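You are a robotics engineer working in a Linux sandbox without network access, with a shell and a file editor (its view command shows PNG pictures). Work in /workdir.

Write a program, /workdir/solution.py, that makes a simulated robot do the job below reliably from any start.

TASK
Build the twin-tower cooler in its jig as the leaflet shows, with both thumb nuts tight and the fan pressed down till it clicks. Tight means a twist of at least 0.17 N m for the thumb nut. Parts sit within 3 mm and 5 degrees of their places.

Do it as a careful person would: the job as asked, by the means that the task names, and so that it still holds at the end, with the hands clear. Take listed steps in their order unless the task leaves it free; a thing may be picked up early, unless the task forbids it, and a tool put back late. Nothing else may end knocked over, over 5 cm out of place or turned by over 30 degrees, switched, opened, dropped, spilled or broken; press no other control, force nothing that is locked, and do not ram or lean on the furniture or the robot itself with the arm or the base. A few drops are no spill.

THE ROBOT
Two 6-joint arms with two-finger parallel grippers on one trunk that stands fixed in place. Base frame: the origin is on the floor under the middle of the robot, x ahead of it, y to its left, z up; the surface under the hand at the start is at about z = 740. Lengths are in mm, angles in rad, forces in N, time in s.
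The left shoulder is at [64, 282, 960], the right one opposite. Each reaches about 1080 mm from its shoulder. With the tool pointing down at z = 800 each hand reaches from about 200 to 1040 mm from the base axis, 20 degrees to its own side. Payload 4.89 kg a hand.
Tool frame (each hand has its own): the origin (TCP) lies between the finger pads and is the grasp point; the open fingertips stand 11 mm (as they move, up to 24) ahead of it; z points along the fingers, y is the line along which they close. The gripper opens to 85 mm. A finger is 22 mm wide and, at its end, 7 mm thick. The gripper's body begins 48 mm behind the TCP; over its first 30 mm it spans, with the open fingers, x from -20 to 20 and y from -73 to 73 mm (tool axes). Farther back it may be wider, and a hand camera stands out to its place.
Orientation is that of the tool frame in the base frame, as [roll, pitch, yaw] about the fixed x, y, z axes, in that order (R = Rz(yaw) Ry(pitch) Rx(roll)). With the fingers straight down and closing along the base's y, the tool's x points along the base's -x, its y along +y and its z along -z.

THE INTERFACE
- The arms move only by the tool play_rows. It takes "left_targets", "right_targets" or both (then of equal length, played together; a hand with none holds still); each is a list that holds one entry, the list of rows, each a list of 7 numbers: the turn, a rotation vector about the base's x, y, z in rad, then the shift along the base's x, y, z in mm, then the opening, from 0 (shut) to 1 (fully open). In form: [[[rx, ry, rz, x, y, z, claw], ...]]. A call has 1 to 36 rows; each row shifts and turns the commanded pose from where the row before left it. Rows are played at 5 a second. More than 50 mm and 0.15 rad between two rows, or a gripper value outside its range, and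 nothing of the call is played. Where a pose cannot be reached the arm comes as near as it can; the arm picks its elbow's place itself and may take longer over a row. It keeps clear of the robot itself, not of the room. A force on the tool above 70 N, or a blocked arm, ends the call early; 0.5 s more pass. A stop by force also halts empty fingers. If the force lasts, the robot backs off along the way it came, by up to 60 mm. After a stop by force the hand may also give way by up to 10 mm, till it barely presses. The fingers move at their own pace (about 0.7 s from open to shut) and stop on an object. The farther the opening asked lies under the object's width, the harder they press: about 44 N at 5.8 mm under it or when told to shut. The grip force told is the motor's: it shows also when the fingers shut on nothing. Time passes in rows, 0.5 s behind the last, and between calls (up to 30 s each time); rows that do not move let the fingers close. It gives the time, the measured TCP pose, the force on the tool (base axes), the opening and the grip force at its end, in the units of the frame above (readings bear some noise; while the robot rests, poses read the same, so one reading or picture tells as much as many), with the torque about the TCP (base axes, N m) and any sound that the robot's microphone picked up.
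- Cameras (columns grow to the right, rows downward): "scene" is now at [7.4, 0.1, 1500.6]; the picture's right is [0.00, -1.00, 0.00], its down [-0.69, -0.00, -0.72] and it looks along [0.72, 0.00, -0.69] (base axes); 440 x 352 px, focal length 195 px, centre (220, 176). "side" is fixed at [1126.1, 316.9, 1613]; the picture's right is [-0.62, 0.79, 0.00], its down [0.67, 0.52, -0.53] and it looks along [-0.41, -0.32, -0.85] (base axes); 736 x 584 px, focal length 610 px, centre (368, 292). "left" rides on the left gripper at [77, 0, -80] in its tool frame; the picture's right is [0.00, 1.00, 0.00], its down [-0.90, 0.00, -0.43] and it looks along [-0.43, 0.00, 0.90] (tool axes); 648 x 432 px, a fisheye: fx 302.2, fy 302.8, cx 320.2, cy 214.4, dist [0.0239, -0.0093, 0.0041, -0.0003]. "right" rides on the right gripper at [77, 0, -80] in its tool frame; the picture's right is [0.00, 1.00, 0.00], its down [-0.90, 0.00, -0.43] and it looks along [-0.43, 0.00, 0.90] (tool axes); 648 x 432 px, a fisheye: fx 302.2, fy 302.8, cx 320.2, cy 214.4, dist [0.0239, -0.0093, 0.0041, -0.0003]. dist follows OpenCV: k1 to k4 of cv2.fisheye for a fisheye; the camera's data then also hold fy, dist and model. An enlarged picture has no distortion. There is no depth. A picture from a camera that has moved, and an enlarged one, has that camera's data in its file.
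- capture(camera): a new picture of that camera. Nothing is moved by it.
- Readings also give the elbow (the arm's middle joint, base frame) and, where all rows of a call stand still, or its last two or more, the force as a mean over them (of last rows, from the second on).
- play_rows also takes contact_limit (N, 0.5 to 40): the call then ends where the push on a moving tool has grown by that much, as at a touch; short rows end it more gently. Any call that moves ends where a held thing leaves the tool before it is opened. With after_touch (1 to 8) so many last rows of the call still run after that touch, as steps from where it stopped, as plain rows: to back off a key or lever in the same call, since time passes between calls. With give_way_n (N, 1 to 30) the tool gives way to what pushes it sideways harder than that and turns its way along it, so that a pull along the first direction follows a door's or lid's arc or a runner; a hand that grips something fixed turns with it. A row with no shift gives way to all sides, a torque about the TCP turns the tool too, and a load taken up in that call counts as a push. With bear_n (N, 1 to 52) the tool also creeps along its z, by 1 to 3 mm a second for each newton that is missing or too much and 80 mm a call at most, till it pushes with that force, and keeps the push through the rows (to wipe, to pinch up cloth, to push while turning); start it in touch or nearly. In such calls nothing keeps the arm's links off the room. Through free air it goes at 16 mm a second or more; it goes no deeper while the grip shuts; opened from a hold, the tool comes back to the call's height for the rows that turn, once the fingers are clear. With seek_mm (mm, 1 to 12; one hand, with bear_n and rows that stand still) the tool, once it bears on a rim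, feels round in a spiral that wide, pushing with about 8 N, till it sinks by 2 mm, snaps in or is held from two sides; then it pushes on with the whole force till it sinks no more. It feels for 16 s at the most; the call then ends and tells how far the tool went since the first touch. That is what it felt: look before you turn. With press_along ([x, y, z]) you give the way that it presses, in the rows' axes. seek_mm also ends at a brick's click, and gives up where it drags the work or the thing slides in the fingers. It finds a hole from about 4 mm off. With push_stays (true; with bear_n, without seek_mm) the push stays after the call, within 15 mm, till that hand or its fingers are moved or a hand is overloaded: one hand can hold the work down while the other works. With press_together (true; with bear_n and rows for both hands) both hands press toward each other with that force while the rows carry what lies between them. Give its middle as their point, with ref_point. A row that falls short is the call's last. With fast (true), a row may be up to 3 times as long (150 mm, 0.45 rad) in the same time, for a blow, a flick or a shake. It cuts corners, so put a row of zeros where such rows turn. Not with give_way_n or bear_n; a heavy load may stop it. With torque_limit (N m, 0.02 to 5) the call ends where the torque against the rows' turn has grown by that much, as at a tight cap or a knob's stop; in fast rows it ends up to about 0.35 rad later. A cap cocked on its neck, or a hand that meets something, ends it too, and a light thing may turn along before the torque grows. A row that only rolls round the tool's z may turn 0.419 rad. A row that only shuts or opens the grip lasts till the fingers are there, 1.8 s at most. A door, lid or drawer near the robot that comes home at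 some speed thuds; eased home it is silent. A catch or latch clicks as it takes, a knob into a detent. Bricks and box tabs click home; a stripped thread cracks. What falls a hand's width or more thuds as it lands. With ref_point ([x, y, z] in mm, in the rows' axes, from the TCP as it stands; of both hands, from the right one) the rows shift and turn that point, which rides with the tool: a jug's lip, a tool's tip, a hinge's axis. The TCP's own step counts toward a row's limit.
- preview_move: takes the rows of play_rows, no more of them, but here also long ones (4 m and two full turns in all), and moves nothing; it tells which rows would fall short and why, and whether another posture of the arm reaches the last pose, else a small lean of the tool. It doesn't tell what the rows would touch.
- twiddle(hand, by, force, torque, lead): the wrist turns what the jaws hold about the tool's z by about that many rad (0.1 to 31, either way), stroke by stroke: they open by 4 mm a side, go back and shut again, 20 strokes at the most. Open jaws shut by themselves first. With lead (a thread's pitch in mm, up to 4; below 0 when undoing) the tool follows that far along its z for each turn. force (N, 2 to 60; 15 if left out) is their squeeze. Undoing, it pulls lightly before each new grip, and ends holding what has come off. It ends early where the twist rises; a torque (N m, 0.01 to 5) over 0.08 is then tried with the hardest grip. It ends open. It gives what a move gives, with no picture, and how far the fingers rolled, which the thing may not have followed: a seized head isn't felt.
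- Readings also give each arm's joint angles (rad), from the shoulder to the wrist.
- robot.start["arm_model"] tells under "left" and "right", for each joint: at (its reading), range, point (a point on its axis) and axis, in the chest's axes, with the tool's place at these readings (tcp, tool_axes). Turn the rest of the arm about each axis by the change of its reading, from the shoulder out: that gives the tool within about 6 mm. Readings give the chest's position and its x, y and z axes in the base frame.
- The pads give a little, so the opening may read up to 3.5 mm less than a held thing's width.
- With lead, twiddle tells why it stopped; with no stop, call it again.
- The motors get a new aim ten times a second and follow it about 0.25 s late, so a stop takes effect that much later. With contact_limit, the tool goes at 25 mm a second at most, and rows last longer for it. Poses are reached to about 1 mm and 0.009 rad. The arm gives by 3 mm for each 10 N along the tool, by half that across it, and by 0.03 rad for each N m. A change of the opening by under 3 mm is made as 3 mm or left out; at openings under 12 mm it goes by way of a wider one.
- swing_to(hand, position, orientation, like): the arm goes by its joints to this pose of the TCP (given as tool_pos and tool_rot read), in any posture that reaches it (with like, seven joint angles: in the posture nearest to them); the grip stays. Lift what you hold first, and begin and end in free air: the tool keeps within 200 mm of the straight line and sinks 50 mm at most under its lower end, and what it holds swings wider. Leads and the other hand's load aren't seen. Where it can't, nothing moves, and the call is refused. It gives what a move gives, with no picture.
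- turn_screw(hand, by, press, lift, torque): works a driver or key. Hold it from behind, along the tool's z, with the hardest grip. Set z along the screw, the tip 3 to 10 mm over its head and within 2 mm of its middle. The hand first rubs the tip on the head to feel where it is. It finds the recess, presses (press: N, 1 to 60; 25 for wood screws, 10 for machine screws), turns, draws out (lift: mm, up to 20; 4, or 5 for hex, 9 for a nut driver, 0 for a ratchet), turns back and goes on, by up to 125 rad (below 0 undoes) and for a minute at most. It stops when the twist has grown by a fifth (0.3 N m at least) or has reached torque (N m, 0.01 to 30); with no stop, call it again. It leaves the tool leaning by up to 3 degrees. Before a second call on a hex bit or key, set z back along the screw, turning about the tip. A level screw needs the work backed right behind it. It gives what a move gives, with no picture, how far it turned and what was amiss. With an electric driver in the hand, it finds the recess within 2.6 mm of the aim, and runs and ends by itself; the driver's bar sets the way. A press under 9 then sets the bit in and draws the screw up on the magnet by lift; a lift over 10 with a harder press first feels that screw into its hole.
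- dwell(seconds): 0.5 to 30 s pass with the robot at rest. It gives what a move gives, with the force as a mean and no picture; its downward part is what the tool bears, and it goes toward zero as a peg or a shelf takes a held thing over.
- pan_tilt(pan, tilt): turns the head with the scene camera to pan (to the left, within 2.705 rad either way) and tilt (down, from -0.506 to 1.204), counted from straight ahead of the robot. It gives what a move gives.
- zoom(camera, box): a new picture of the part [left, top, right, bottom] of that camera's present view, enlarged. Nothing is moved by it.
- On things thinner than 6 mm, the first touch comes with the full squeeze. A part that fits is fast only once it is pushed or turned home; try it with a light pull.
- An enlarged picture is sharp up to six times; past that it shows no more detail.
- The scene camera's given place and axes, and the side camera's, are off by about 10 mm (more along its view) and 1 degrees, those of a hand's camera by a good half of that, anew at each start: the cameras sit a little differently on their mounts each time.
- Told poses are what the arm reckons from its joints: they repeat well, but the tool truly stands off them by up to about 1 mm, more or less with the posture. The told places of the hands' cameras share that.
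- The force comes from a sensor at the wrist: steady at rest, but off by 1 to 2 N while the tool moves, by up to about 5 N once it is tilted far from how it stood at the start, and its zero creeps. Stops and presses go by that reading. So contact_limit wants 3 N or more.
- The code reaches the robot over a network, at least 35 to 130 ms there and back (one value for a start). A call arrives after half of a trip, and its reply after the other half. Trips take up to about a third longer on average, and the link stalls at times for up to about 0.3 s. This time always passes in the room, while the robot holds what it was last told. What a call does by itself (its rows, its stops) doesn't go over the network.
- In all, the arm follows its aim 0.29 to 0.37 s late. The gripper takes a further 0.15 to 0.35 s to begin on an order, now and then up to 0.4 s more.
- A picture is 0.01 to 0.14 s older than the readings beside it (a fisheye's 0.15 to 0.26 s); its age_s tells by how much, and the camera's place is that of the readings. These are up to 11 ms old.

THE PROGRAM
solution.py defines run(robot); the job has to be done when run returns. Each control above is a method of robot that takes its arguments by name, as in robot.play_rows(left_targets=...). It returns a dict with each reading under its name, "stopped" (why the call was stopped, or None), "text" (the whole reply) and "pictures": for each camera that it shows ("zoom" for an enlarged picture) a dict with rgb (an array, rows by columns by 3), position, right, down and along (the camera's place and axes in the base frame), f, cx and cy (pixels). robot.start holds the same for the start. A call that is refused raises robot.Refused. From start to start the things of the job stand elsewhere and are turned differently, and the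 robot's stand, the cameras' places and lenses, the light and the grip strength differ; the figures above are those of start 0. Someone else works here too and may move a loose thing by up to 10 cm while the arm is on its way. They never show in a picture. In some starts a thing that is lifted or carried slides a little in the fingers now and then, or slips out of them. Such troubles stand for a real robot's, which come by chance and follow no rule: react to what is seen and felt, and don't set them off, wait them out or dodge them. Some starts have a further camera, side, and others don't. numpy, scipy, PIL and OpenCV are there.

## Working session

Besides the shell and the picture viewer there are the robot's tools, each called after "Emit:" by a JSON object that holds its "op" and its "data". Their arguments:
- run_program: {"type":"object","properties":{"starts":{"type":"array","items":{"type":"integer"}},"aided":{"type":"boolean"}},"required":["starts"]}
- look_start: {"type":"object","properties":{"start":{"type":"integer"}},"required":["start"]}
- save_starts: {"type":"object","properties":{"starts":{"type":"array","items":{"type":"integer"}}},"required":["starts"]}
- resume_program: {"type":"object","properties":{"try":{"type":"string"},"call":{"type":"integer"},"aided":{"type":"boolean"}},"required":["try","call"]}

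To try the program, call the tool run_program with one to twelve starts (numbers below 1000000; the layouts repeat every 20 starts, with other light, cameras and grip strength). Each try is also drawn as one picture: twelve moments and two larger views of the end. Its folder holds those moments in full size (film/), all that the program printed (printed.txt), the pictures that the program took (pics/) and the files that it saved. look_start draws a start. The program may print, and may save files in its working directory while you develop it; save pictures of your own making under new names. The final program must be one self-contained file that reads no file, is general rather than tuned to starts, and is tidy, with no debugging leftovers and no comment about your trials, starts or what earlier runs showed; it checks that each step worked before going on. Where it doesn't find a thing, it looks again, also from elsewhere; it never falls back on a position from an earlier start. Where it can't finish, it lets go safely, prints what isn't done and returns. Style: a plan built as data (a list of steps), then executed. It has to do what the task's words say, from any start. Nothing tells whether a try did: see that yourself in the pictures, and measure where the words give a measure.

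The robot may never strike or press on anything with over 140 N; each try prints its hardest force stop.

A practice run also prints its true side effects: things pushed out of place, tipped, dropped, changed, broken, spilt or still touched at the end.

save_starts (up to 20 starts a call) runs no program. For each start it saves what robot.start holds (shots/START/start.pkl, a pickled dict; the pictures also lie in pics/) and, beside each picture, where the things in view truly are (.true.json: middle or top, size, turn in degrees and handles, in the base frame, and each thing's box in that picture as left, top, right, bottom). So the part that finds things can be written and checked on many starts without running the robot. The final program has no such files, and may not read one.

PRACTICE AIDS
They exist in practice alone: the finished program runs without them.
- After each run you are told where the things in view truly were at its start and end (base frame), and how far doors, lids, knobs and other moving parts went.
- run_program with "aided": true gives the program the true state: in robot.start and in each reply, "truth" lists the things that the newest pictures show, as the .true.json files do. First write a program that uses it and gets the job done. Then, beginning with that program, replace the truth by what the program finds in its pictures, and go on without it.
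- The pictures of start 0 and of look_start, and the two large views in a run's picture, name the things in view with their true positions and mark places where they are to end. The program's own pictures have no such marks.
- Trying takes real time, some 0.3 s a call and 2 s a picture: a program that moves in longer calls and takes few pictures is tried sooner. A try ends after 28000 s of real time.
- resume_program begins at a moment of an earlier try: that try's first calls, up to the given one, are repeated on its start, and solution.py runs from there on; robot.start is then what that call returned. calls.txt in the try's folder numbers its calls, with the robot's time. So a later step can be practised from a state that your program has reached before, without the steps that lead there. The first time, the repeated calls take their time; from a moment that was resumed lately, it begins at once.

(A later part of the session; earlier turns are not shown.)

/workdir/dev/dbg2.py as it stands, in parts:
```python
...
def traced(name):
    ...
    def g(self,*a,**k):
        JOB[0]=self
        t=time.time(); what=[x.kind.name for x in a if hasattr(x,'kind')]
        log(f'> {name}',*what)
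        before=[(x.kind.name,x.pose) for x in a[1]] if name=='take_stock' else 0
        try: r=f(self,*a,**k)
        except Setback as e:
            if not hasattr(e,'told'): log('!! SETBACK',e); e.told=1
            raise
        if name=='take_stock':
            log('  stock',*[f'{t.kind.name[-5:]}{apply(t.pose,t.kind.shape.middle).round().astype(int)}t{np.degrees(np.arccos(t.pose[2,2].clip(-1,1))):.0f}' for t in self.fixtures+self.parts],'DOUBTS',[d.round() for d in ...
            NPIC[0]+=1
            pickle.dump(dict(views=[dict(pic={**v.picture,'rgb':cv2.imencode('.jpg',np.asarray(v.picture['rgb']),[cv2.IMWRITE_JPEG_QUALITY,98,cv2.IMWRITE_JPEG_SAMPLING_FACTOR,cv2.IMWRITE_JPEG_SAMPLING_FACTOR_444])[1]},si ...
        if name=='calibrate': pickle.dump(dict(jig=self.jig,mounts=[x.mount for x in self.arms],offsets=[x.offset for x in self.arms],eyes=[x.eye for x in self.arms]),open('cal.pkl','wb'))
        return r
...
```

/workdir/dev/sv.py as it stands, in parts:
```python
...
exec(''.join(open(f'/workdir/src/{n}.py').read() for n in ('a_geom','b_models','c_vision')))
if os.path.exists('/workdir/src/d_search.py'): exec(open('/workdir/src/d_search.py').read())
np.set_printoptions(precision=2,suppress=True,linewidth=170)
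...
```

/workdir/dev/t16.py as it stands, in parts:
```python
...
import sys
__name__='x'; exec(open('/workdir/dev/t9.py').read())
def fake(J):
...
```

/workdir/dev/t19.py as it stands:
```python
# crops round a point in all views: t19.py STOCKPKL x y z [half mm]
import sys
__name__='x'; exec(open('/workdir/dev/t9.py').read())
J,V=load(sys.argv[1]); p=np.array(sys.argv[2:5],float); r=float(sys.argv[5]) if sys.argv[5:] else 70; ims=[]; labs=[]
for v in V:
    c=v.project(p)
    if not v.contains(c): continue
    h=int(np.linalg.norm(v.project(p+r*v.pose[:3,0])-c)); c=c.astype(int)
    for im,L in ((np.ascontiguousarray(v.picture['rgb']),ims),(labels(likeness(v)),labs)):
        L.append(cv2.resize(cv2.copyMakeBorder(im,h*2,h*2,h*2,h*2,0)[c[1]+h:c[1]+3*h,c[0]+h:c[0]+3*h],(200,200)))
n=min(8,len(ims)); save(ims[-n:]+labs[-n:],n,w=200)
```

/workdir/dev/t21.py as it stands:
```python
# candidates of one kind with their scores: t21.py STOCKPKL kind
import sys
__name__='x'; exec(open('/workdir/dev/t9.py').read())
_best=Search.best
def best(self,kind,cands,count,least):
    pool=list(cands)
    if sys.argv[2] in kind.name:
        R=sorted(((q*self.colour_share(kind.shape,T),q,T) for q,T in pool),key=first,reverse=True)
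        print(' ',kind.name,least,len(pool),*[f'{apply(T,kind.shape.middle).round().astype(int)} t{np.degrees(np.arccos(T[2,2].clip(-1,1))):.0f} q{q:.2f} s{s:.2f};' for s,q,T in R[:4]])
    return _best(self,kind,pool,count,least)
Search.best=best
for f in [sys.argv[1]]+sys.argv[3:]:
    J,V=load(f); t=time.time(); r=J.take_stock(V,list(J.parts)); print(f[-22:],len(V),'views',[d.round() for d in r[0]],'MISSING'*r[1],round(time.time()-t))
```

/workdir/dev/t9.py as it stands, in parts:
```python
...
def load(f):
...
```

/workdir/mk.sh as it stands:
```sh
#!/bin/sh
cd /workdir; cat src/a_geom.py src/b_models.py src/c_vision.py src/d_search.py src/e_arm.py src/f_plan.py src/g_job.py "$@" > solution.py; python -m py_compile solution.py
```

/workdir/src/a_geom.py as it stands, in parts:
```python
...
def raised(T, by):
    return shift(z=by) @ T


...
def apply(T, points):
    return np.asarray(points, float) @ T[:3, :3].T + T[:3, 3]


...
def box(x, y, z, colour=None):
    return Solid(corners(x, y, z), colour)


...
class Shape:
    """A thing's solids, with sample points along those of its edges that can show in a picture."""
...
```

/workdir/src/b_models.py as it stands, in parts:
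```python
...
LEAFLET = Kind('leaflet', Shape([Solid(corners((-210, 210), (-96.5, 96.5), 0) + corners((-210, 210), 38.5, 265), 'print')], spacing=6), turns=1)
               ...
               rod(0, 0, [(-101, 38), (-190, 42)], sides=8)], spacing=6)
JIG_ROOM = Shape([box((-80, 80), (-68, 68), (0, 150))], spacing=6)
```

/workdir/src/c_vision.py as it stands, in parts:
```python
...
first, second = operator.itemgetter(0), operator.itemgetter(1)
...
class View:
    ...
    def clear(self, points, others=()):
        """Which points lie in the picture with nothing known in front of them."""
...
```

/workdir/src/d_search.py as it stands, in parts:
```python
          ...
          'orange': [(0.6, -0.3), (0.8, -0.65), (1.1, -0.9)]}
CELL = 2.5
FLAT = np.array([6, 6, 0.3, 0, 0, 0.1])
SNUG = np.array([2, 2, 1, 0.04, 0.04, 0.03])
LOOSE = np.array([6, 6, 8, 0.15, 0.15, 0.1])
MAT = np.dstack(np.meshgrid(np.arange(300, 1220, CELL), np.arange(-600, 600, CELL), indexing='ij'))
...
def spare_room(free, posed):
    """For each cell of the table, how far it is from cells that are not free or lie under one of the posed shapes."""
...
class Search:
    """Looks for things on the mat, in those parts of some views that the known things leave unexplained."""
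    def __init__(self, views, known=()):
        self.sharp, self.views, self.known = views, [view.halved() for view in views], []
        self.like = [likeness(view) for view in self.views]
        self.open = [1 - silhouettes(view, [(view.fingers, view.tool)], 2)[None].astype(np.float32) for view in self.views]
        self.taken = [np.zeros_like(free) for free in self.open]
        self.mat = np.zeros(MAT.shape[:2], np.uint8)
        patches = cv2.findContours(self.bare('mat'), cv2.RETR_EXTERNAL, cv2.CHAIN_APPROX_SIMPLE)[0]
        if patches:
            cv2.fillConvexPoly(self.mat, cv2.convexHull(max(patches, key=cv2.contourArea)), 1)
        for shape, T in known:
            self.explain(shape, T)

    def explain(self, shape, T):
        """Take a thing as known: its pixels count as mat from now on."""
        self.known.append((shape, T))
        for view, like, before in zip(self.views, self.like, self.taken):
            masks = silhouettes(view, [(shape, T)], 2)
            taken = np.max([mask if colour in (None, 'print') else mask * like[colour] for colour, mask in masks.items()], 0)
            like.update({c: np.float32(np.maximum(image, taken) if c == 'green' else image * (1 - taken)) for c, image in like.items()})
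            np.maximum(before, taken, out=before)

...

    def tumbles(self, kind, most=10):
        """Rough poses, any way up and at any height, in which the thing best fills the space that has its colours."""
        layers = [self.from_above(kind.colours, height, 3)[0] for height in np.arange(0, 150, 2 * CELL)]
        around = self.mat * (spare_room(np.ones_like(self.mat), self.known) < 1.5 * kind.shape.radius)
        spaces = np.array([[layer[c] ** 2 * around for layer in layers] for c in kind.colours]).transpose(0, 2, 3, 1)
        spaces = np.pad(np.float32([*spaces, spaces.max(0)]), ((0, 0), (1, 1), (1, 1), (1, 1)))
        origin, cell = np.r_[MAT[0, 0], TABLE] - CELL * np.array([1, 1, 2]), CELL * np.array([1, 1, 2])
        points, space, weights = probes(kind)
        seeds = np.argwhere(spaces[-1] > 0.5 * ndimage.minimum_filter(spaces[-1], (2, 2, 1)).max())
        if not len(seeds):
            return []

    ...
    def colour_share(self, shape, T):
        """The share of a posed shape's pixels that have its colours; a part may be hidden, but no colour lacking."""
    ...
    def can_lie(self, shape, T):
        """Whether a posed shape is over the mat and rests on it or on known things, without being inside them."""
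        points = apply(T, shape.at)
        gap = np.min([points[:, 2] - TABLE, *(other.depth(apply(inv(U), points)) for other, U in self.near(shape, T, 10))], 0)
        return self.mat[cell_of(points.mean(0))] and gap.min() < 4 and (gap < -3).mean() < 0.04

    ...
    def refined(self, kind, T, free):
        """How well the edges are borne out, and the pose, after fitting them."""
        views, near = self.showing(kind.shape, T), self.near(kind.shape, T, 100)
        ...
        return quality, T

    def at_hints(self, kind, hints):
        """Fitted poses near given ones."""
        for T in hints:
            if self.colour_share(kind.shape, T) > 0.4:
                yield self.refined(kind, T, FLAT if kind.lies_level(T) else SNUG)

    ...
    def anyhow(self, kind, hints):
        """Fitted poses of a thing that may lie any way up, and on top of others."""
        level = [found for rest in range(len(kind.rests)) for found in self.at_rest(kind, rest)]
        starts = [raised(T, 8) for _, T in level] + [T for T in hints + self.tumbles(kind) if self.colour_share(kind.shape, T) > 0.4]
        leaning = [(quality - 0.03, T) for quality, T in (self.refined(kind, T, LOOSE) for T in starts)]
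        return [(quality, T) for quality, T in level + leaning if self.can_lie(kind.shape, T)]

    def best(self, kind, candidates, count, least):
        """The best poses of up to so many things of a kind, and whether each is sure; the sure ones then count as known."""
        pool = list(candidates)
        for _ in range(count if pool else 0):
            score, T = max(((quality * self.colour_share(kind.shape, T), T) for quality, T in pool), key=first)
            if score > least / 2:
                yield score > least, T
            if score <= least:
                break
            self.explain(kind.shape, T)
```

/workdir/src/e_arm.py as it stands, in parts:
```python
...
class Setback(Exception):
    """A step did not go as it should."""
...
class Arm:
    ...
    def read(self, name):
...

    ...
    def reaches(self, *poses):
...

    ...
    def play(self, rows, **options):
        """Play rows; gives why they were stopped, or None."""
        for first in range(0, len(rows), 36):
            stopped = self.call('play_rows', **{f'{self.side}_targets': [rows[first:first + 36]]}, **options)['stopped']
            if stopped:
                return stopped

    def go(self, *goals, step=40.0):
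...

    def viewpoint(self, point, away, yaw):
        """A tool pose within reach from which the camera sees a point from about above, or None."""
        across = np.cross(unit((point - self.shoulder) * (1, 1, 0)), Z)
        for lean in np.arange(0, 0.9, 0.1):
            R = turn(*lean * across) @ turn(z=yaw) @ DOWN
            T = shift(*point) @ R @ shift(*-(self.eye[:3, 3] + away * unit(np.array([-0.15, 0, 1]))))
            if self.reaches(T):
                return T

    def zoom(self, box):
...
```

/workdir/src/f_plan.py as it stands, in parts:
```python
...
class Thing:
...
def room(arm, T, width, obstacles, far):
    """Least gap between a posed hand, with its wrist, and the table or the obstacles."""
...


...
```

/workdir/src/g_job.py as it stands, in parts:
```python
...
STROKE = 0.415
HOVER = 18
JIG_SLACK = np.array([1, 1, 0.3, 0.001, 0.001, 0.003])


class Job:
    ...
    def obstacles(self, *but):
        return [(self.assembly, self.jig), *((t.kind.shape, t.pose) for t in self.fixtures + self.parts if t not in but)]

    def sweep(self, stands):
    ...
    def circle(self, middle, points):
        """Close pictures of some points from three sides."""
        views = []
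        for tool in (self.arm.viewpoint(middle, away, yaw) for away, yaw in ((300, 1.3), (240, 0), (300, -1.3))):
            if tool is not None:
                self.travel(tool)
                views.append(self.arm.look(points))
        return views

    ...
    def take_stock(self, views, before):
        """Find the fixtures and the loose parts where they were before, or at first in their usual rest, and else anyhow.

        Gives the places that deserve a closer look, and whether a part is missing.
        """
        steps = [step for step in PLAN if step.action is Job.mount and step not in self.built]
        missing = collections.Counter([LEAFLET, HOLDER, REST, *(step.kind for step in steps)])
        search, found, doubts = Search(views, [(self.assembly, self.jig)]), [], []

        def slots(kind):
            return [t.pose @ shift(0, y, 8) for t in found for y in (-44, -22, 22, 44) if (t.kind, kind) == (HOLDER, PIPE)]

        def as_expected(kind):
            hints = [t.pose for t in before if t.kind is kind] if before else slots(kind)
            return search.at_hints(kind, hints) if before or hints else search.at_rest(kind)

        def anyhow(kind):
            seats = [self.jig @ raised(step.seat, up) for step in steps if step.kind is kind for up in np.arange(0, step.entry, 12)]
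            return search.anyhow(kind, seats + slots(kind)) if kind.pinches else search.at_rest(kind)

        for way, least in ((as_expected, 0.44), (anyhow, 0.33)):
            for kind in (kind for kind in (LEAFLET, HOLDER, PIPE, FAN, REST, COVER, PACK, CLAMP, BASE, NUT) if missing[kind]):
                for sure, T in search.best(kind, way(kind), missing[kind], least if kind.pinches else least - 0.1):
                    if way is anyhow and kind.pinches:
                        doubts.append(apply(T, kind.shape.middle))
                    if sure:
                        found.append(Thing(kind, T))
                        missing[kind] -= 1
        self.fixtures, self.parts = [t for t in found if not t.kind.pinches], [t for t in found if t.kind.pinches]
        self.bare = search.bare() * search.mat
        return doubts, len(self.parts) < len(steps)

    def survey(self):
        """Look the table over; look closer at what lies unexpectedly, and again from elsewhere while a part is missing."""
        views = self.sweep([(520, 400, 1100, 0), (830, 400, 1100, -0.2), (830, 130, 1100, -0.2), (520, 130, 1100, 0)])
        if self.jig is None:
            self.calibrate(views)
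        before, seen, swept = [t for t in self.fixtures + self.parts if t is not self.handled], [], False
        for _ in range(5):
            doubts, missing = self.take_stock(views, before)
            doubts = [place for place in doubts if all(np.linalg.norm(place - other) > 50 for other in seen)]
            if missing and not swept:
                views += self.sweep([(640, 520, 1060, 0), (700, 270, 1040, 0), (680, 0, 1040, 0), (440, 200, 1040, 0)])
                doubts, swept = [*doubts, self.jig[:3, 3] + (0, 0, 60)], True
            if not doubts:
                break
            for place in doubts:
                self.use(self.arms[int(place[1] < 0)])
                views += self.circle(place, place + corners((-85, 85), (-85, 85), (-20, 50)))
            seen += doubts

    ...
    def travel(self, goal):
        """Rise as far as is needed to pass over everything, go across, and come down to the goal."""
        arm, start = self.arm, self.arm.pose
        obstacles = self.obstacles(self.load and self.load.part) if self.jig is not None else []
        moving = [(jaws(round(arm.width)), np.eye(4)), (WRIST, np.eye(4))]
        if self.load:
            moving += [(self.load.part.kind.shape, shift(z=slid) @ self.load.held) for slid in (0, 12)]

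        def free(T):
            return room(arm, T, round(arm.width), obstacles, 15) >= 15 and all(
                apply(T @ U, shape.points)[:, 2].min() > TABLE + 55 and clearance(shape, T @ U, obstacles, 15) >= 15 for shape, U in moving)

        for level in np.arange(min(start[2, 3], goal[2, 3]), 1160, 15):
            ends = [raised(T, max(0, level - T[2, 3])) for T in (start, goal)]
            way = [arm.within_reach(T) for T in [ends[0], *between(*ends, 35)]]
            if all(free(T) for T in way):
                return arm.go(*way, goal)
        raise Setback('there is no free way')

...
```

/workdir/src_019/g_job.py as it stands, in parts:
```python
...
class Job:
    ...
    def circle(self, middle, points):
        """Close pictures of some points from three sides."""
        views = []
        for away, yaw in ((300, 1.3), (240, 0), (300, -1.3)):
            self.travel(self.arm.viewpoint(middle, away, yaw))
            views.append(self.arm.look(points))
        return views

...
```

View /workdir/m.png

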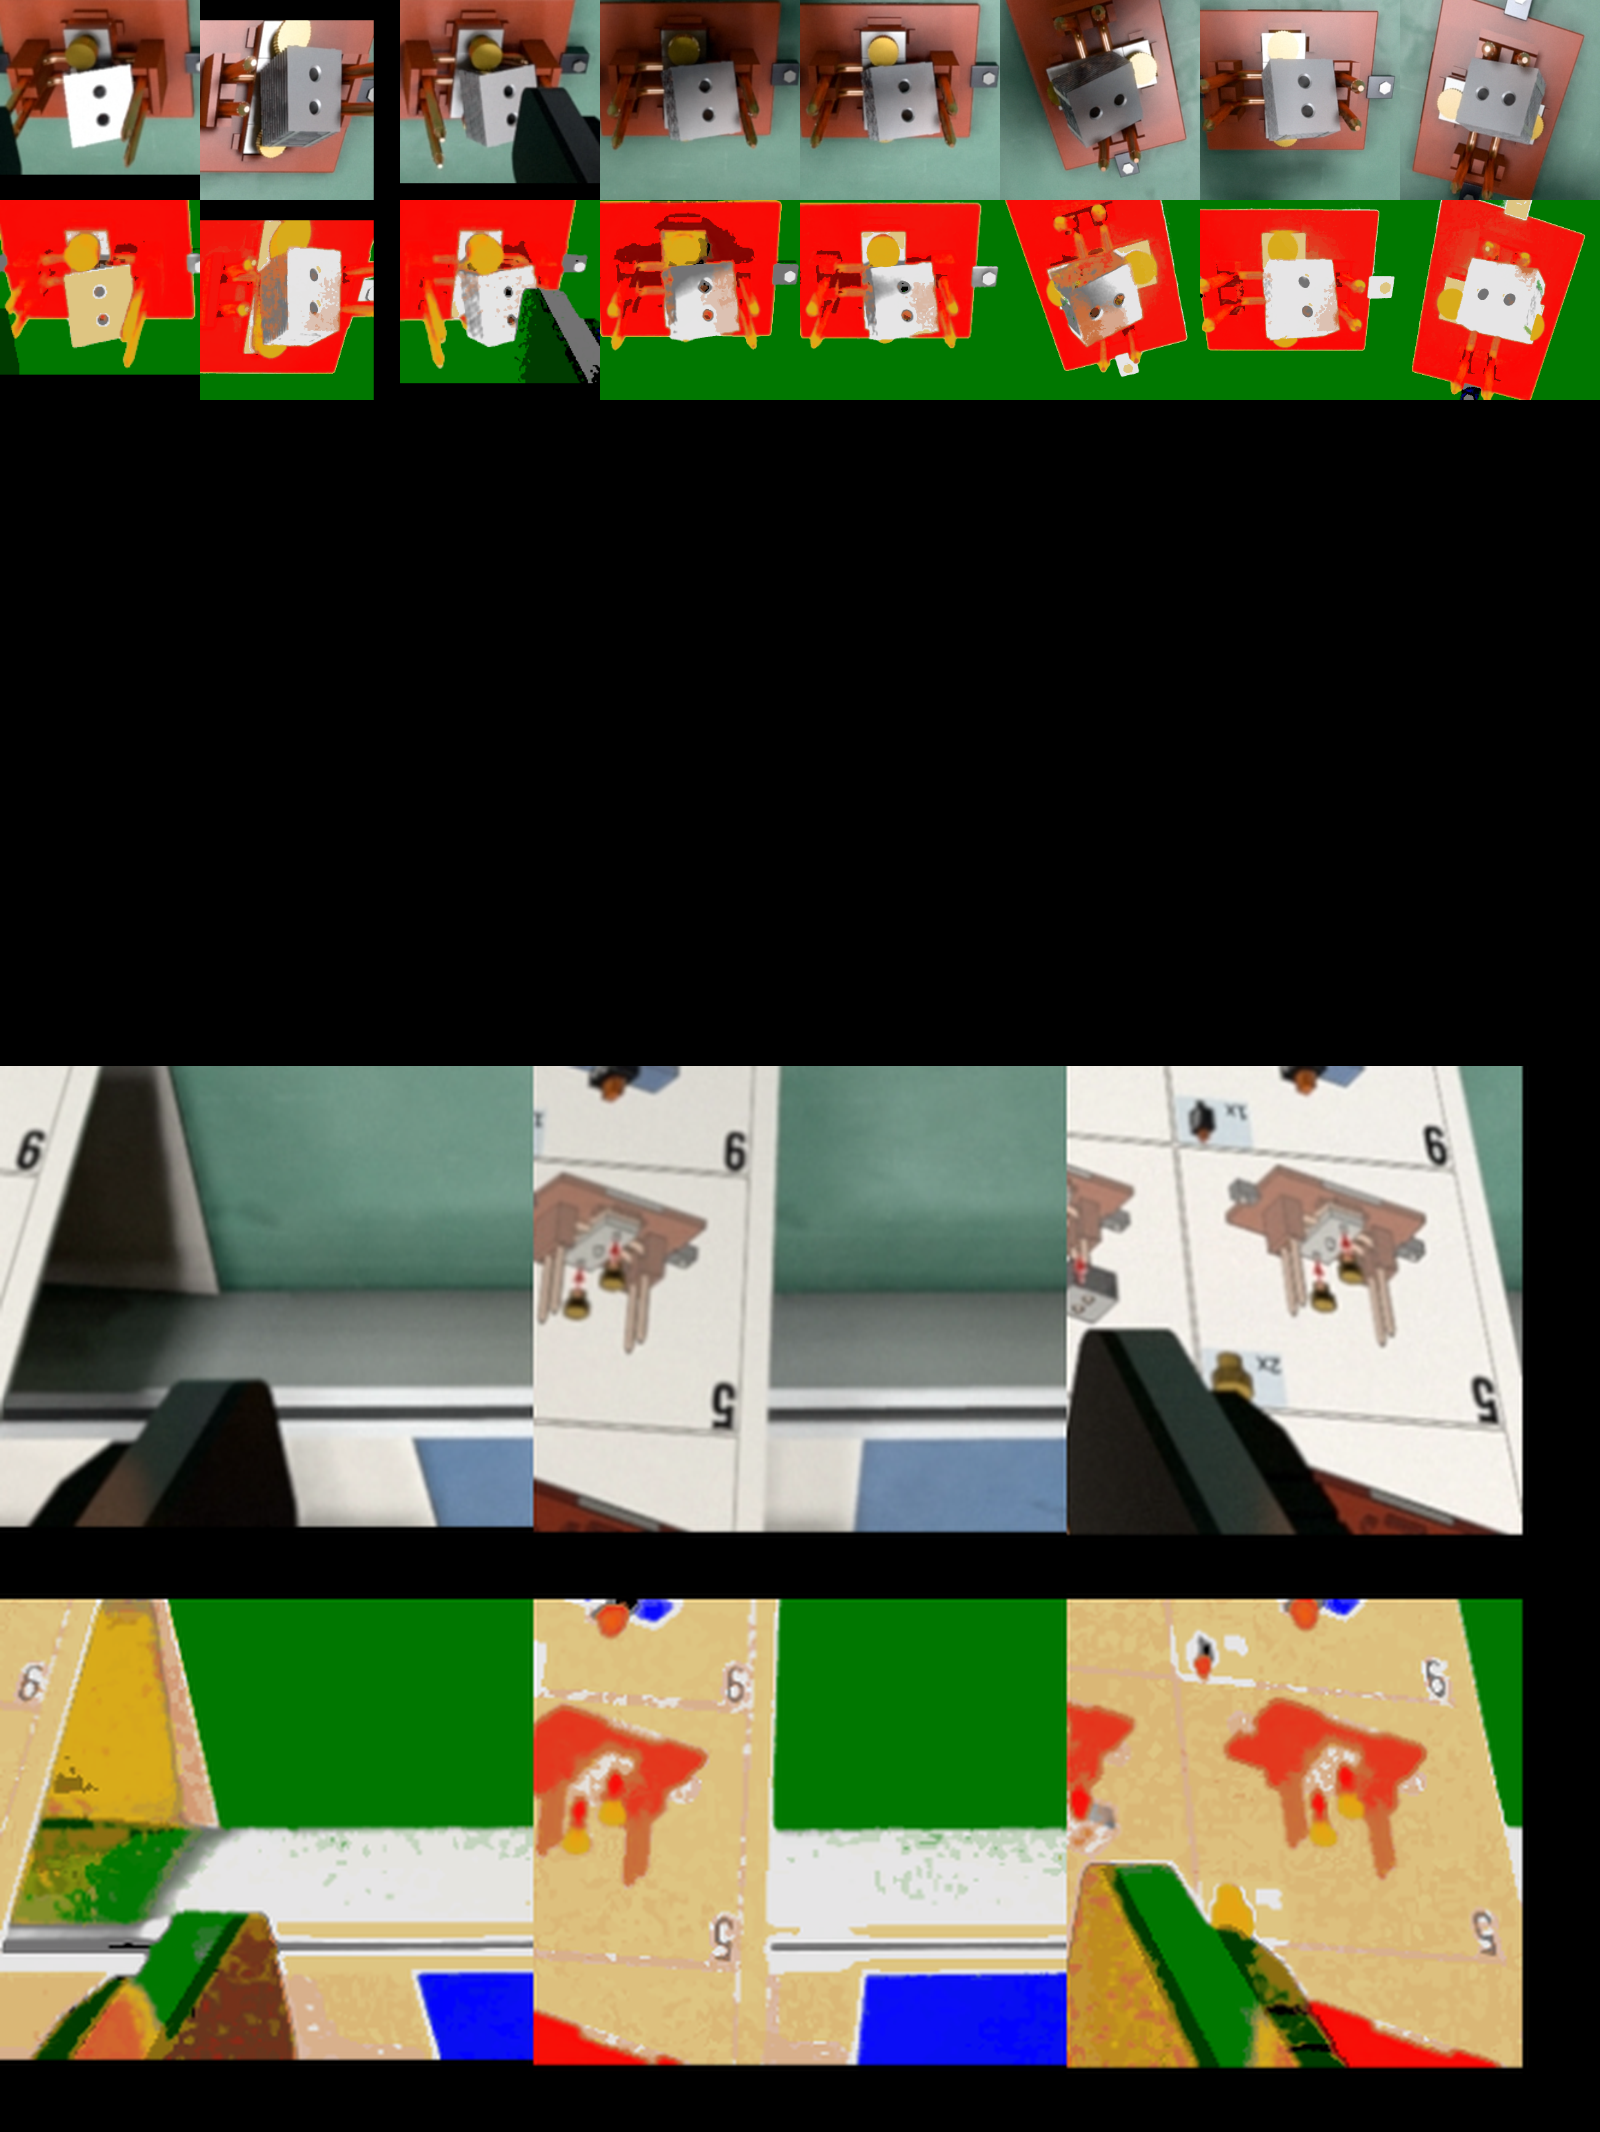

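```bash
cd /workdir; cat > dev/t24.py <<'E'
# candidates in 'anyhow' near a true place: t24.py STOCKPKL kind x y z
import sys
__name__='x'; exec(open('/workdir/dev/t9.py').read())
P=np.array(sys.argv[3:6],float)
def D(kind,T): return f'{apply(T,kind.shape.middle).round().astype(int)} t{np.degrees(np.arccos(T[2,2].clip(-1,1))):.0f}'.replace('  ',' ')
_t=Search.tumbles
def tumbles(self,kind,*a):
    G=_t(self,kind,*a); print(' tumbles',kind.name,*[D(kind,T)+f' c{self.colour_share(kind.shape,T):.2f};' for T in G])
    for T in G:
        if np.linalg.norm(apply(T,kind.shape.middle)-P)<40:
            q,U=self.refined(kind,T,LOOSE); print('    near',D(kind,T),'->',D(kind,U),f'q{q:.2f} c{self.colour_share(kind.shape,U):.2f}',bool(self.can_lie(kind.shape,U)))
    return G
Search.tumbles=tumbles
J,V=load(sys.argv[1]); t=time.time(); r=J.take_stock(V,list(J.parts)); print(sys.argv[1][-22:],len(V),'views',[d.round() for d in r[0]],'MISSING'*r[1],round(time.time()-t))
E
grep "^  stock" runs/020_start202/log.txt | sed -n 13p | cut -c100-400; (python dev/t24.py runs/020_start209/stock047.pkl pack 736 12 798; python dev/t24.py runs/020_start202/stock042.pkl pack 680 150 800) > /tmp/a.txt & (python dev/t24.py runs/020_start211/stock016.pkl pipe 668 43 819;  python dev/t24.py runs/020_start211/stock019.pkl pipe 668 43 819 )> /tmp/b.txt; wait; cat /tmp/a.txt /tmp/b.txt; sed -n 131,147p runs/020_start211/log.txt | cut -c1-220
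```

```text
96 -162  748]t0 cover[583 -33 748]t0  pack[ 832 -196  768]t90 DOUBTS [array([ 832., -196.,  768.])]  17s
 tumbles fan [604 -1 760] t71 c0.00; [606 46 779] t36 c0.00; [575 45 748] t131 c0.00; [584 51 773] t53 c0.00; [572  9 757] t60 c0.00; [609  5 741] t140 c0.00; [573  6 766] t53 c0.00; [586 -5 762] t66 c0.00; [565 19 758] t63 c0.11; [619 13 774] t53 c0.00;
 tumbles fin pack [1117 -294 853] t124 c0.88; [1134 -272 837] t73 c0.94; [1134 -278 826] t80 c0.88; [1110 -290 858] t40 c0.77; [1101 -305 855] t91 c0.59; [1110 -292 857] t139 c0.76; [1114 -292 858] t139 c0.81; [1114 -293 860] t123 c0.90; [1138 -263 819] t86 c0.87; [1135 -274 823] t85 c0.85;
_start209/stock047.pkl 22 views [array([550.,  26., 759.]), array([1167., -335.,  773.])] MISSING 32
 tumbles fin pack [1081 -55 810] t132 c0.93; [1084 -53 807] t77 c0.84; [1084 -61 806] t97 c0.81; [1075 -63 818] t45 c0.92; [1077 -64 818] t73 c0.83; [1076 -62 815] t112 c0.85; [1075 -58 819] t126 c0.96; [1082 -56 809] t40 c0.90; [1076 -58 815] t63 c0.85; [1071 -65 817] t130 c0.89;
_start202/stock042.pkl 8 views [array([ 831., -196.,  768.])] MISSING 11
 tumbles heat pipe [668 39 824] t114 c0.28; [703 84 774] t93 c0.16; [704 99 774] t94 c0.14; [628 67 826] t160 c0.08; [668 45 820] t37 c0.44; [636 117 852] t155 c0.04; [683 46 828] t23 c0.12; [448 292 791] t32 c0.24; [629 69 815] t20 c0.08; [694 58 815] t156 c0.16;
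    near [668 39 824] t114 -> [669 43 809] t114 q0.48 c0.39 False
    near [668 45 820] t37 -> [668 43 819] t27 q0.65 c0.54 True
    near [683 46 828] t23 -> [679 54 801] t28 q0.41 c0.22 False
    near [694 58 815] t156 -> [690 53 798] t157 q0.30 c0.13 False
_start211/stock016.pkl 22 views [array([668.,  43., 819.])]  18
 tumbles heat pipe [666 43 820] t25 c0.51; [693 51 834] t158 c0.18; [644 54 817] t23 c0.13; [672 135 840] t163 c0.03; [674 39 824] t116 c0.23; [710 98 851] t161 c0.04; [641 122 851] t22 c0.06; [696 20 749] t89 c0.13; [656 120 873] t28 c0.09; [470 282 790] t120 c0.32;
    near [666 43 820] t25 -> [668 43 819] t27 q0.65 c0.53 True
    near [693 51 834] t158 -> [689 54 794] t154 q0.31 c0.11 False
    near [644 54 817] t23 -> [650 50 811] t24 q0.31 c0.17 True
    near [674 39 824] t116 -> [672 42 809] t109 q0.41 c0.17 True
_start211/stock019.pkl 22 views [array([668.,  43., 819.])]  17
  plan heat pipe left w8 from [652. 414. 766.] [ 24.  41. -57.] to [647.2  96.1 848.8] [ -0. -45.  -0.] final=True 0.6s
> pick heat pipe
  [289.9] l play n=17  -> [672.9 377.1 808.3] [ 23.4  40.9 -56.9] F[-2.   0.6 -0.2] M-0.17 w17.5 g0.0  
    locate pick heat pipe q=0.66 [0.66, 0.66, 0.64, 0.65, 0.65, 0.51] moved [-0.4 -0.5 -0.2] [0.  0.  0.6] pic 13 0.7s
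  [292.0] l play n=3  -> [668.1 386.5 797.4] [ 23.   40.9 -56.1] F[-2.  -0.2 -0.3] M-0.21 w17.5 g0.1  
  [294.8] l play n=10 {'contact_limit': 8.0} -> [652.1 414.9 766.1] [ 23.   41.  -56.1] F[-2.   0.3 -0.3] M-0.2 w17.5 g0.0  
  [296.4] l play n=1  -> [652.1 414.9 766.2] [ 23.4  40.5 -56. ] F[-1.7 -0.2  0.2] M-0.22 w8.0 g41.8  
  [297.6] l play n=2  -> [652.1 414.9 766.2] [ 23.4  40.5 -56. ] F[-1.8  0.  -0.1] M-0.21 w8.0 g41.7  
  [299.0] l play n=3 {'contact_limit': 15} -> [652.  414.9 780.5] [ 23.4  40.5 -56. ] F[-1.9  0.4 -1.3] M-0.17 w8.0 g41.2  
> insert heat pipe
  [304.9] l play n=24  -> [646.8  95.2 913.2] [  0.1 -44.8  -0.5] F[1.7 0.4 0.8] M0.03 w8.0 g41.6  
    locate line_up heat pipe q=0.61 [0.61, 0.61, 0.61, 0.61, 0.61, 0.61] moved [-0.1 -0.1 -0. ] [-0.1  0.   0.1] pic 14 0.8s
    fit line_up asm q=0.72 moved [ 0.3 -0.5  0.2] [ 0.   0.  -0.1] 
  [306.9] l play n=3  -> [646.7  96.  907.8] [ -0.1 -45.3   0.2] F[1.3 0.3 1. ] M0.03 w8.0 g42.0  
  [308.4] l play n=21 {'contact_limit': 8.0} -> [646.9  95.9 894.3] [ -0.2 -45.4   0.2] F[1.8 0.7 1.6] M0.01 w0.0 g33.1 stopped in row 6 (left hand): the held thing left the tool; the commanded pose is now the  
  [312.4] l play n=16 {'contact_limit': 8.0} -> [647.   95.7 846.1] [ -0.  -45.4   0.3] F[2.  0.5 1.1] M0.05 w0.0 g33.7  
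!! SETBACK the heat pipe slipped out of the fingers
```

```bash
cd /workdir; python dev/t21.py runs/020_start202/stock042.pkl pack runs/020_start202/stock044.pkl runs/020_start202/stock053.pkl | grep -v " 0.44 "; python dev/t19.py runs/020_start202/stock053.pkl 831 -196 768 60; cp m.png m1.png; python dev/t19.py runs/020_start211/stock019.pkl 668 43 805 90; cp m.png m2.png; python - <<'E'
import cv2,numpy as np
a,b=[cv2.imread(f'/workdir/m{i}.png') for i in (1,2)]; w=max(a.shape[1],b.shape[1])
cv2.imwrite('/workdir/m.png',np.vstack([np.pad(x,((0,0),(0,w-x.shape[1]),(0,0))) for x in (a,b)]))
E
```

```text
  fin pack 0.33 27 [ 831 -196  768] t90 q0.71 s0.32; [ 832 -200  769] t98 q0.56 s0.25; [ 834 -196  765] t90 q0.56 s0.24; [1120  483  766] t16 q0.26 s0.19;
_start202/stock042.pkl 8 views [array([ 831., -196.,  768.])] MISSING 12
  fin pack 0.33 27 [1119 -131  770] t122 q0.42 s0.40; [1119  -67  770] t122 q0.41 s0.40; [1119  -99  770] t122 q0.41 s0.39; [1119 -174  770] t58 q0.40 s0.38;
_start202/stock044.pkl 14 views [array([1119., -131.,  770.])]  23
  fin pack 0.33 28 [ 832 -196  768] t90 q0.70 s0.42; [ 832 -196  768] t90 q0.67 s0.40; [ 834 -196  766] t90 q0.54 s0.31; [ 834 -198  769] t96 q0.47 s0.27;
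_start202/stock053.pkl 22 views [array([ 832., -196.,  768.])]  16
```

View /workdir/m.png

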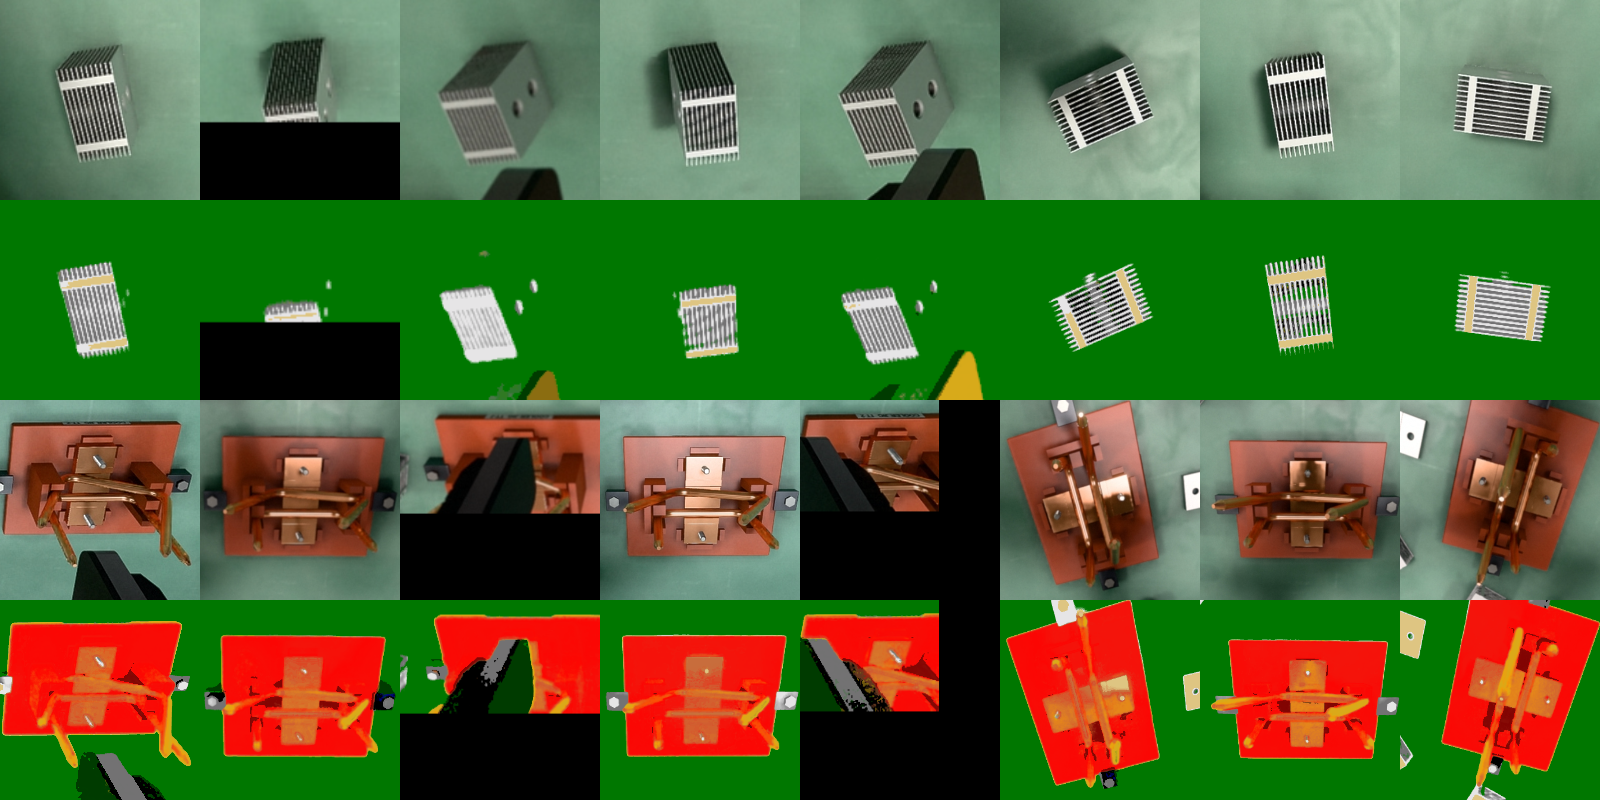

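```bash
cd /workdir; cp -r src src_020; cat > dev/sub.py <<'E'
def sub(p,*pairs):
    s=open(p).read()
    for a,b in pairs:
        assert s.count(a)==1,(p,a[:70],s.count(a)); s=s.replace(a,b)
    open(p,'w').write(s)
E
python - <<'E'
exec(open('/workdir/dev/sub.py').read())
sub('src/b_models.py',
('''JIG_ROOM = Shape(''','''BEHIND_LEAFLET = Shape([box((-260, 260), (-30, 600), (0, 1))], spacing=50)
JIG_ROOM = Shape('''))
sub('src/d_search.py',
('''        for shape, T in known:
            self.explain(shape, T)
''','''        self.mat[MAT[..., 0] > 1060] = 0
        for shape, T in known:
            self.explain(shape, T)
'''),
('''        self.known.append((shape, T))
''','''        self.known.append((shape, T))
        if shape is LEAFLET.shape:
            self.mat[spare_room(self.mat, [(BEHIND_LEAFLET, T)]) == 0] = 0
'''),
('''    def tumbles(self, kind, most=10):
        """Rough poses, any way up and at any height, in which the thing best fills the space that has its colours."""
''','''    def tumbles(self, kind, supports, most=10):
        """Rough poses, any way up, on or against the supports, in which the thing best fills the space that has its colours."""
'''),
('''spare_room(np.ones_like(self.mat), self.known) <''','''spare_room(np.ones_like(self.mat), supports) <'''),
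('''            if self.colour_share(kind.shape, T) > 0.4:
                yield self.refined(kind, T, FLAT if''','''            if self.colour_share(kind.shape, T) > 0.3:
                yield self.refined(kind, T, FLAT if'''),
('''            if self.colour_share(kind.shape, T) > 0.4:
                spun''','''            if self.colour_share(kind.shape, T) > 0.33:
                spun'''),
('''        starts = [raised(T, 8) for _, T in level] + [T for T in hints + self.tumbles(kind) if self.colour_share(kind.shape, T) > 0.4]
''','''        for supports in (self.known[:1], [thing for thing in self.known[1:] if thing[0] is not LEAFLET.shape]):
            hints = hints + self.tumbles(kind, supports)
        starts = [raised(T, 8) for _, T in level] + [T for T in hints if self.colour_share(kind.shape, T) > 0.3]
'''),
('''        """The best poses of up to so many things of a kind, and whether each is sure; the sure ones then count as known."""''',
 '''        """The scores and poses of up to so many things of a kind; those that score enough then count as known."""'''),
('''max(((quality * self.colour_share(kind.shape, T), T) for quality, T in pool), key=first)
            if score > least / 2:
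                yield score > least, T
''','''max(((quality * np.sqrt(self.colour_share(kind.shape, T)), T) for quality, T in pool), key=first)
            yield score, T
'''))
sub('src/e_arm.py',
('''            if stopped:
                return stopped
''','''            if stopped and 'left the tool' in stopped:
                raise Setback(f'a part slipped out of the {self.side} hand')
            if stopped:
                return stopped
'''),
('''    def viewpoint(self, point, away, yaw):
        """A tool pose within reach from which the camera sees a point from about above, or None."""''',
'''    def viewpoints(self, point, away, yaw):
        """Tool poses within reach from which the camera sees a point, the most upright first."""'''),
('''            if self.reaches(T):
                return T
''','''            if self.reaches(T):
                yield T
'''))
sub('src/g_job.py',
('''        return [(self.assembly, self.jig), *((t.kind.shape, t.pose) for t in self.fixtures + self.parts if t not in but)]
''','''        things = [(t.kind.shape, t.pose) for t in self.fixtures + self.parts if t not in but]
        return things if self.jig is None else [(self.assembly, self.jig), *things]
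'''),
('''        obstacles = self.obstacles(self.load and self.load.part) if self.jig is not None else []
''','''        obstacles = self.obstacles(self.load and self.load.part)
'''),
('''        for tool in (self.arm.viewpoint(middle, away, yaw) for away, yaw in ((300, 1.3), (240, 0), (300, -1.3))):
            if tool is not None:
''','''        for away, yaw in ((300, 1.3), (240, 0), (300, -1.3)):
            tool = next((T for T in self.arm.viewpoints(middle, away, yaw) if room(self.arm, T, 85, self.obstacles(), 25) >= 25), None)
            if tool is not None:
'''),
('''        Gives the places that deserve a closer look, and whether a part is missing.''','''        Gives the places that deserve a closer look, and whether all parts are seen for sure.'''),
('''        search, found, doubts = Search(views, [(self.assembly, self.jig)]), [], []
''','''        search, found, doubts, sure = Search(views, [(self.assembly, self.jig)]), [], [], 0
'''),
('''        for way, least in ((as_expected, 0.44), (anyhow, 0.33)):''','''        for way, least in ((as_expected, SURE), (anyhow, LIKELY)):'''),
('''                for sure, T in search.best(kind, way(kind), missing[kind], least if kind.pinches else least - 0.1):
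                    if way is anyhow and kind.pinches:
                        doubts.append(apply(T, kind.shape.middle))
                    if sure:
                        found.append(Thing(kind, T))
                        missing[kind] -= 1
''','''                enough = least if kind.pinches else least - 0.08
                for score, T in search.best(kind, way(kind), missing[kind], enough):
                    if kind.pinches and way is anyhow and score > POSSIBLE:
                        doubts.append(apply(T, kind.shape.middle))
                    if score > enough:
                        found.append(Thing(kind, T))
                        missing[kind] -= 1
                        sure += bool(kind.pinches) and score > SURE
'''),
('''        return doubts, len(self.parts) < len(steps)''','''        return doubts, sure == len(steps)'''),
('''            doubts, missing = self.take_stock(views, before)''','''            doubts, sure = self.take_stock(views, before)'''),
('''            if missing and not swept:''','''            if not sure and not swept:'''),
('''while a part is missing."""''','''while a part is in doubt."""'''),
('''HOVER = 18
''','''HOVER = 18
SURE, LIKELY, POSSIBLE = 0.53, 0.44, 0.35
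'''))
sub('dev/dbg2.py',("'MISSING'*r[1]","'MISSING'*(not r[1])"))
sub('dev/t21.py',("q*self.colour_share(kind.shape,T)","q*np.sqrt(self.colour_share(kind.shape,T))"),("'MISSING'*r[1]","'MISSING'*(not r[1])"))
sub('dev/t24.py',("'MISSING'*r[1]","'MISSING'*(not r[1])"))
E
cat > dev/t25.py <<'E'
# replay of many stock pickles: scores of what is found
import sys
__name__='x'; exec(open('/workdir/dev/t9.py').read())
_best=Search.best; OUT=[]
def best(self,kind,cands,count,least):
    for s,T in _best(self,kind,cands,count,least):
        OUT.append((kind,s,T,least)); yield s,T
Search.best=best
for f in sys.argv[1:]:
    OUT.clear(); J,V=load(f); t=time.time(); r=J.take_stock(V,list(J.parts))
    print(f[9:].replace('start','').replace('/stock','/')[:-4],len(V),'v',*[f'{"*"*(l in (LIKELY,LIKELY-0.08))}{k.name[-5:]}{tuple(map(int,apply(T,k.shape.middle)))}t{np.degrees(np.arccos(T[2,2].clip(-1,1))):.0f}:{s:.2f}'.replace(', ',',') for k,s,T,l in OUT if s<0.58 or l<SURE-0.085],'UNSURE'*(not r[1]),f'{time.time()-t:.0f}s',flush=True)
E
R=runs/020_start; python dev/t25.py ${R}209/stock04{6,7}.pkl ${R}202/stock04{2,4}.pkl ${R}211/stock01{5,6,7,8}.pkl runs/019_start212/stock009.pkl runs/019_start218/stock01{6,7}.pkl > /tmp/a.txt & python dev/t25.py runs/020_start2*/stock001.pkl runs/019_start2{04,12,16}/stock001.pkl > /tmp/b.txt; wait; cat /tmp/a.txt /tmp/b.txt
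```

```text
209/046 8 v  pack(620,-180,754)t0:0.01 * pack(1002,-474,756)t6:0.31 UNSURE 18s
209/047 22 v fan(549,25,758)t90:0.55  pack(714,-212,754)t0:0.57  pack(620,-180,755)t0:0.55  pack(714,-212,754)t0:0.01 * pack(741,17,786)t110:0.39 UNSURE 27s
202/042 8 v aflet(930,164,872)t0:0.55  pack(654,-279,755)t0:0.02 * pack(831,-195,767)t90:0.48 UNSURE 15s
202/044 14 v aflet(930,164,871)t0:0.46  pack(654,-279,755)t0:0.02 * pack(831,-195,767)t90:0.48 UNSURE 17s
211/015 8 v aflet(970,18,872)t0:0.52 * pipe(1040,504,743)t90:0.26 UNSURE 16s
211/016 22 v aflet(965,18,874)t0:0.57 * pipe(668,43,819)t27:0.45 UNSURE 25s
211/017 25 v aflet(965,18,874)t0:0.57 * pipe(668,43,819)t27:0.45 UNSURE 26s
211/018 8 v aflet(969,18,873)t0:0.53 * pipe(1039,504,743)t90:0.26 UNSURE 15s
212/009 8 v aflet(926,40,871)t0:0.54  pack(760,69,754)t0:0.50 * pack(760,69,754)t0:0.50 * base(401,147,751)t128:0.67 UNSURE 36s
218/016 8 v * pipe(1034,560,744)t90:0.30 UNSURE 15s
218/017 19 v * pipe(625,449,765)t65:0.63  20s
202/001 14 v aflet(930,164,872)t0:0.52 fan(574,363,774)t90:0.57  18s
206/001 14 v  19s
209/001 14 v  pack(620,-180,754)t0:0.55  23s
210/001 14 v aflet(964,119,871)t0:0.58  20s
211/001 14 v aflet(970,18,872)t0:0.52  24s
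214/001 14 v fan(487,89,759)t90:0.57  pack(504,-158,755)t0:0.56  25s
215/001 14 v aflet(989,105,872)t0:0.56  pack(560,-134,754)t0:0.55  19s
217/001 14 v aflet(977,58,872)t0:0.53 fan(631,-43,765)t100:0.51  pack(650,-133,755)t0:0.57 *fan(631,-43,765)t100:0.51 UNSURE 44s
223/001 14 v  20s
239/001 14 v aflet(953,83,872)t0:0.56  18s
204/001 14 v aflet(1085,-215,872)t0:0.21 *aflet(1072,-84,872)t0:0.18  20s
212/001 14 v aflet(926,40,871)t0:0.56 older(684,208,758)t0:0.57  pack(759,69,754)t0:0.53 * pack(759,69,754)t0:0.53 UNSURE 46s
216/001 14 v aflet(1014,-252,872)t0:0.17  pack(777,-170,755)t0:0.56 *aflet(594,470,872)t0:0.07  20s
```

```bash
cd /workdir; python - <<'E'
exec(open('/workdir/dev/sub.py').read())
sub('src/d_search.py',('''        self.mat[MAT[..., 0] > 1060] = 0
''',''),
('''            self.mat[spare_room(self.mat, [(BEHIND_LEAFLET, T)]) == 0] = 0
''','''            self.mat[(spare_room(self.mat, [(BEHIND_LEAFLET, T)]) == 0) | (MAT[..., 0] > FARTHEST)] = 0
'''),('CELL = 2.5\n','CELL = 2.5\nFARTHEST = 1060\n'))
sub('src/g_job.py',('least - 0.08','least - 0.12'),('0.53, 0.44, 0.35','0.5, 0.44, 0.35'))
sub('dev/t25.py',('LIKELY-0.08','LIKELY-0.12'),('l<SURE-0.085','l in (LIKELY,LIKELY-0.12)'))
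E
python dev/t24.py runs/020_start209/stock047.pkl pack 736 12 798 | cut -c1-420 | grep -v "tumbles fan"; python dev/t24.py runs/020_start209/stock046.pkl pack 736 12 798 | cut -c1-420
```

```text
 tumbles fin pack [739 26 798] t117 c0.73; [741 25 796] t71 c0.80; [740 25 794] t95 c0.87; [738 23 798] t92 c0.86; [739 24 799] t87 c0.86; [745 20 787] t74 c0.80; [742 25 788] t100 c0.87; [743 25 796] t68 c0.71; [740 22 797] t78 c0.82; [741 29 790] t114 c0.74;
    near [739 26 798] t117 -> [733 18 801] t124 q0.36 c0.68 True
    near [741 25 796] t71 -> [742 17 786] t110 q0.46 c0.80 True
    near [740 25 794] t95 -> [735 28 793] t86 q0.29 c0.85 False
    near [738 23 798] t92 -> [738 27 786] t88 q0.29 c0.89 True
    near [739 24 799] t87 -> [742 17 786] t110 q0.46 c0.80 True
    near [745 20 787] t74 -> [742 17 786] t70 q0.38 c0.81 True
    near [742 25 788] t100 -> [741 22 782] t81 q0.30 c0.88 True
    near [743 25 796] t68 -> [735 18 807] t63 q0.30 c0.71 True
    near [740 22 797] t78 -> [741 24 779] t70 q0.30 c0.79 False
    near [741 29 790] t114 -> [743 25 783] t86 q0.25 c0.85 False
 tumbles fin pack [535 26 767] t72 c0.36; [549 38 781] t82 c0.37; [558 30 764] t97 c0.37; [560 24 769] t107 c0.38; [547 40 764] t77 c0.38; [552 13 789] t86 c0.34; [538 26 783] t76 c0.33; [535 28 767] t87 c0.36; [551 39 776] t76 c0.35; [536 29 766] t62 c0.37;
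_start209/stock047.pkl 22 views [array([742.,  17., 786.])] MISSING 30
 tumbles fin pack [741 15 814] t114 c0.68; [734 12 814] t52 c0.68; [739 17 820] t81 c0.73; [736 18 819] t67 c0.78; [734 17 819] t95 c0.65; [750 13 806] t138 c0.65; [736 17 817] t44 c0.67; [743 15 812] t103 c0.70; [732 16 820] t114 c0.65; [749 17 812] t98 c0.64;
    near [741 15 814] t114 -> [740 18 801] t122 q0.28 c0.69 True
    near [734 12 814] t52 -> [732 18 810] t22 q0.35 c0.60 True
    near [739 17 820] t81 -> [736 22 814] t69 q0.26 c0.71 True
    near [736 18 819] t67 -> [732 23 816] t66 q0.31 c0.70 True
    near [734 17 819] t95 -> [732 19 820] t81 q0.22 c0.68 True
    near [750 13 806] t138 -> [745 18 795] t130 q0.25 c0.69 True
    near [736 17 817] t44 -> [737 21 819] t31 q0.29 c0.65 True
    near [743 15 812] t103 -> [745 15 797] t96 q0.23 c0.71 True
    near [732 16 820] t114 -> [736 17 813] t134 q0.25 c0.65 True
    near [749 17 812] t98 -> [741 18 807] t81 q0.23 c0.69 True
 tumbles fin pack [769 253 854] t63 c0.06; [791 256 876] t102 c0.03; [766 305 765] t81 c0.04; [771 311 763] t82 c0.06; [766 292 792] t84 c0.04; [772 316 764] t101 c0.05; [771 309 775] t103 c0.04; [766 300 791] t87 c0.04; [769 301 774] t82 c0.05; [779 267 850] t60 c0.06;
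_start209/stock046.pkl 8 views [] MISSING 21
```

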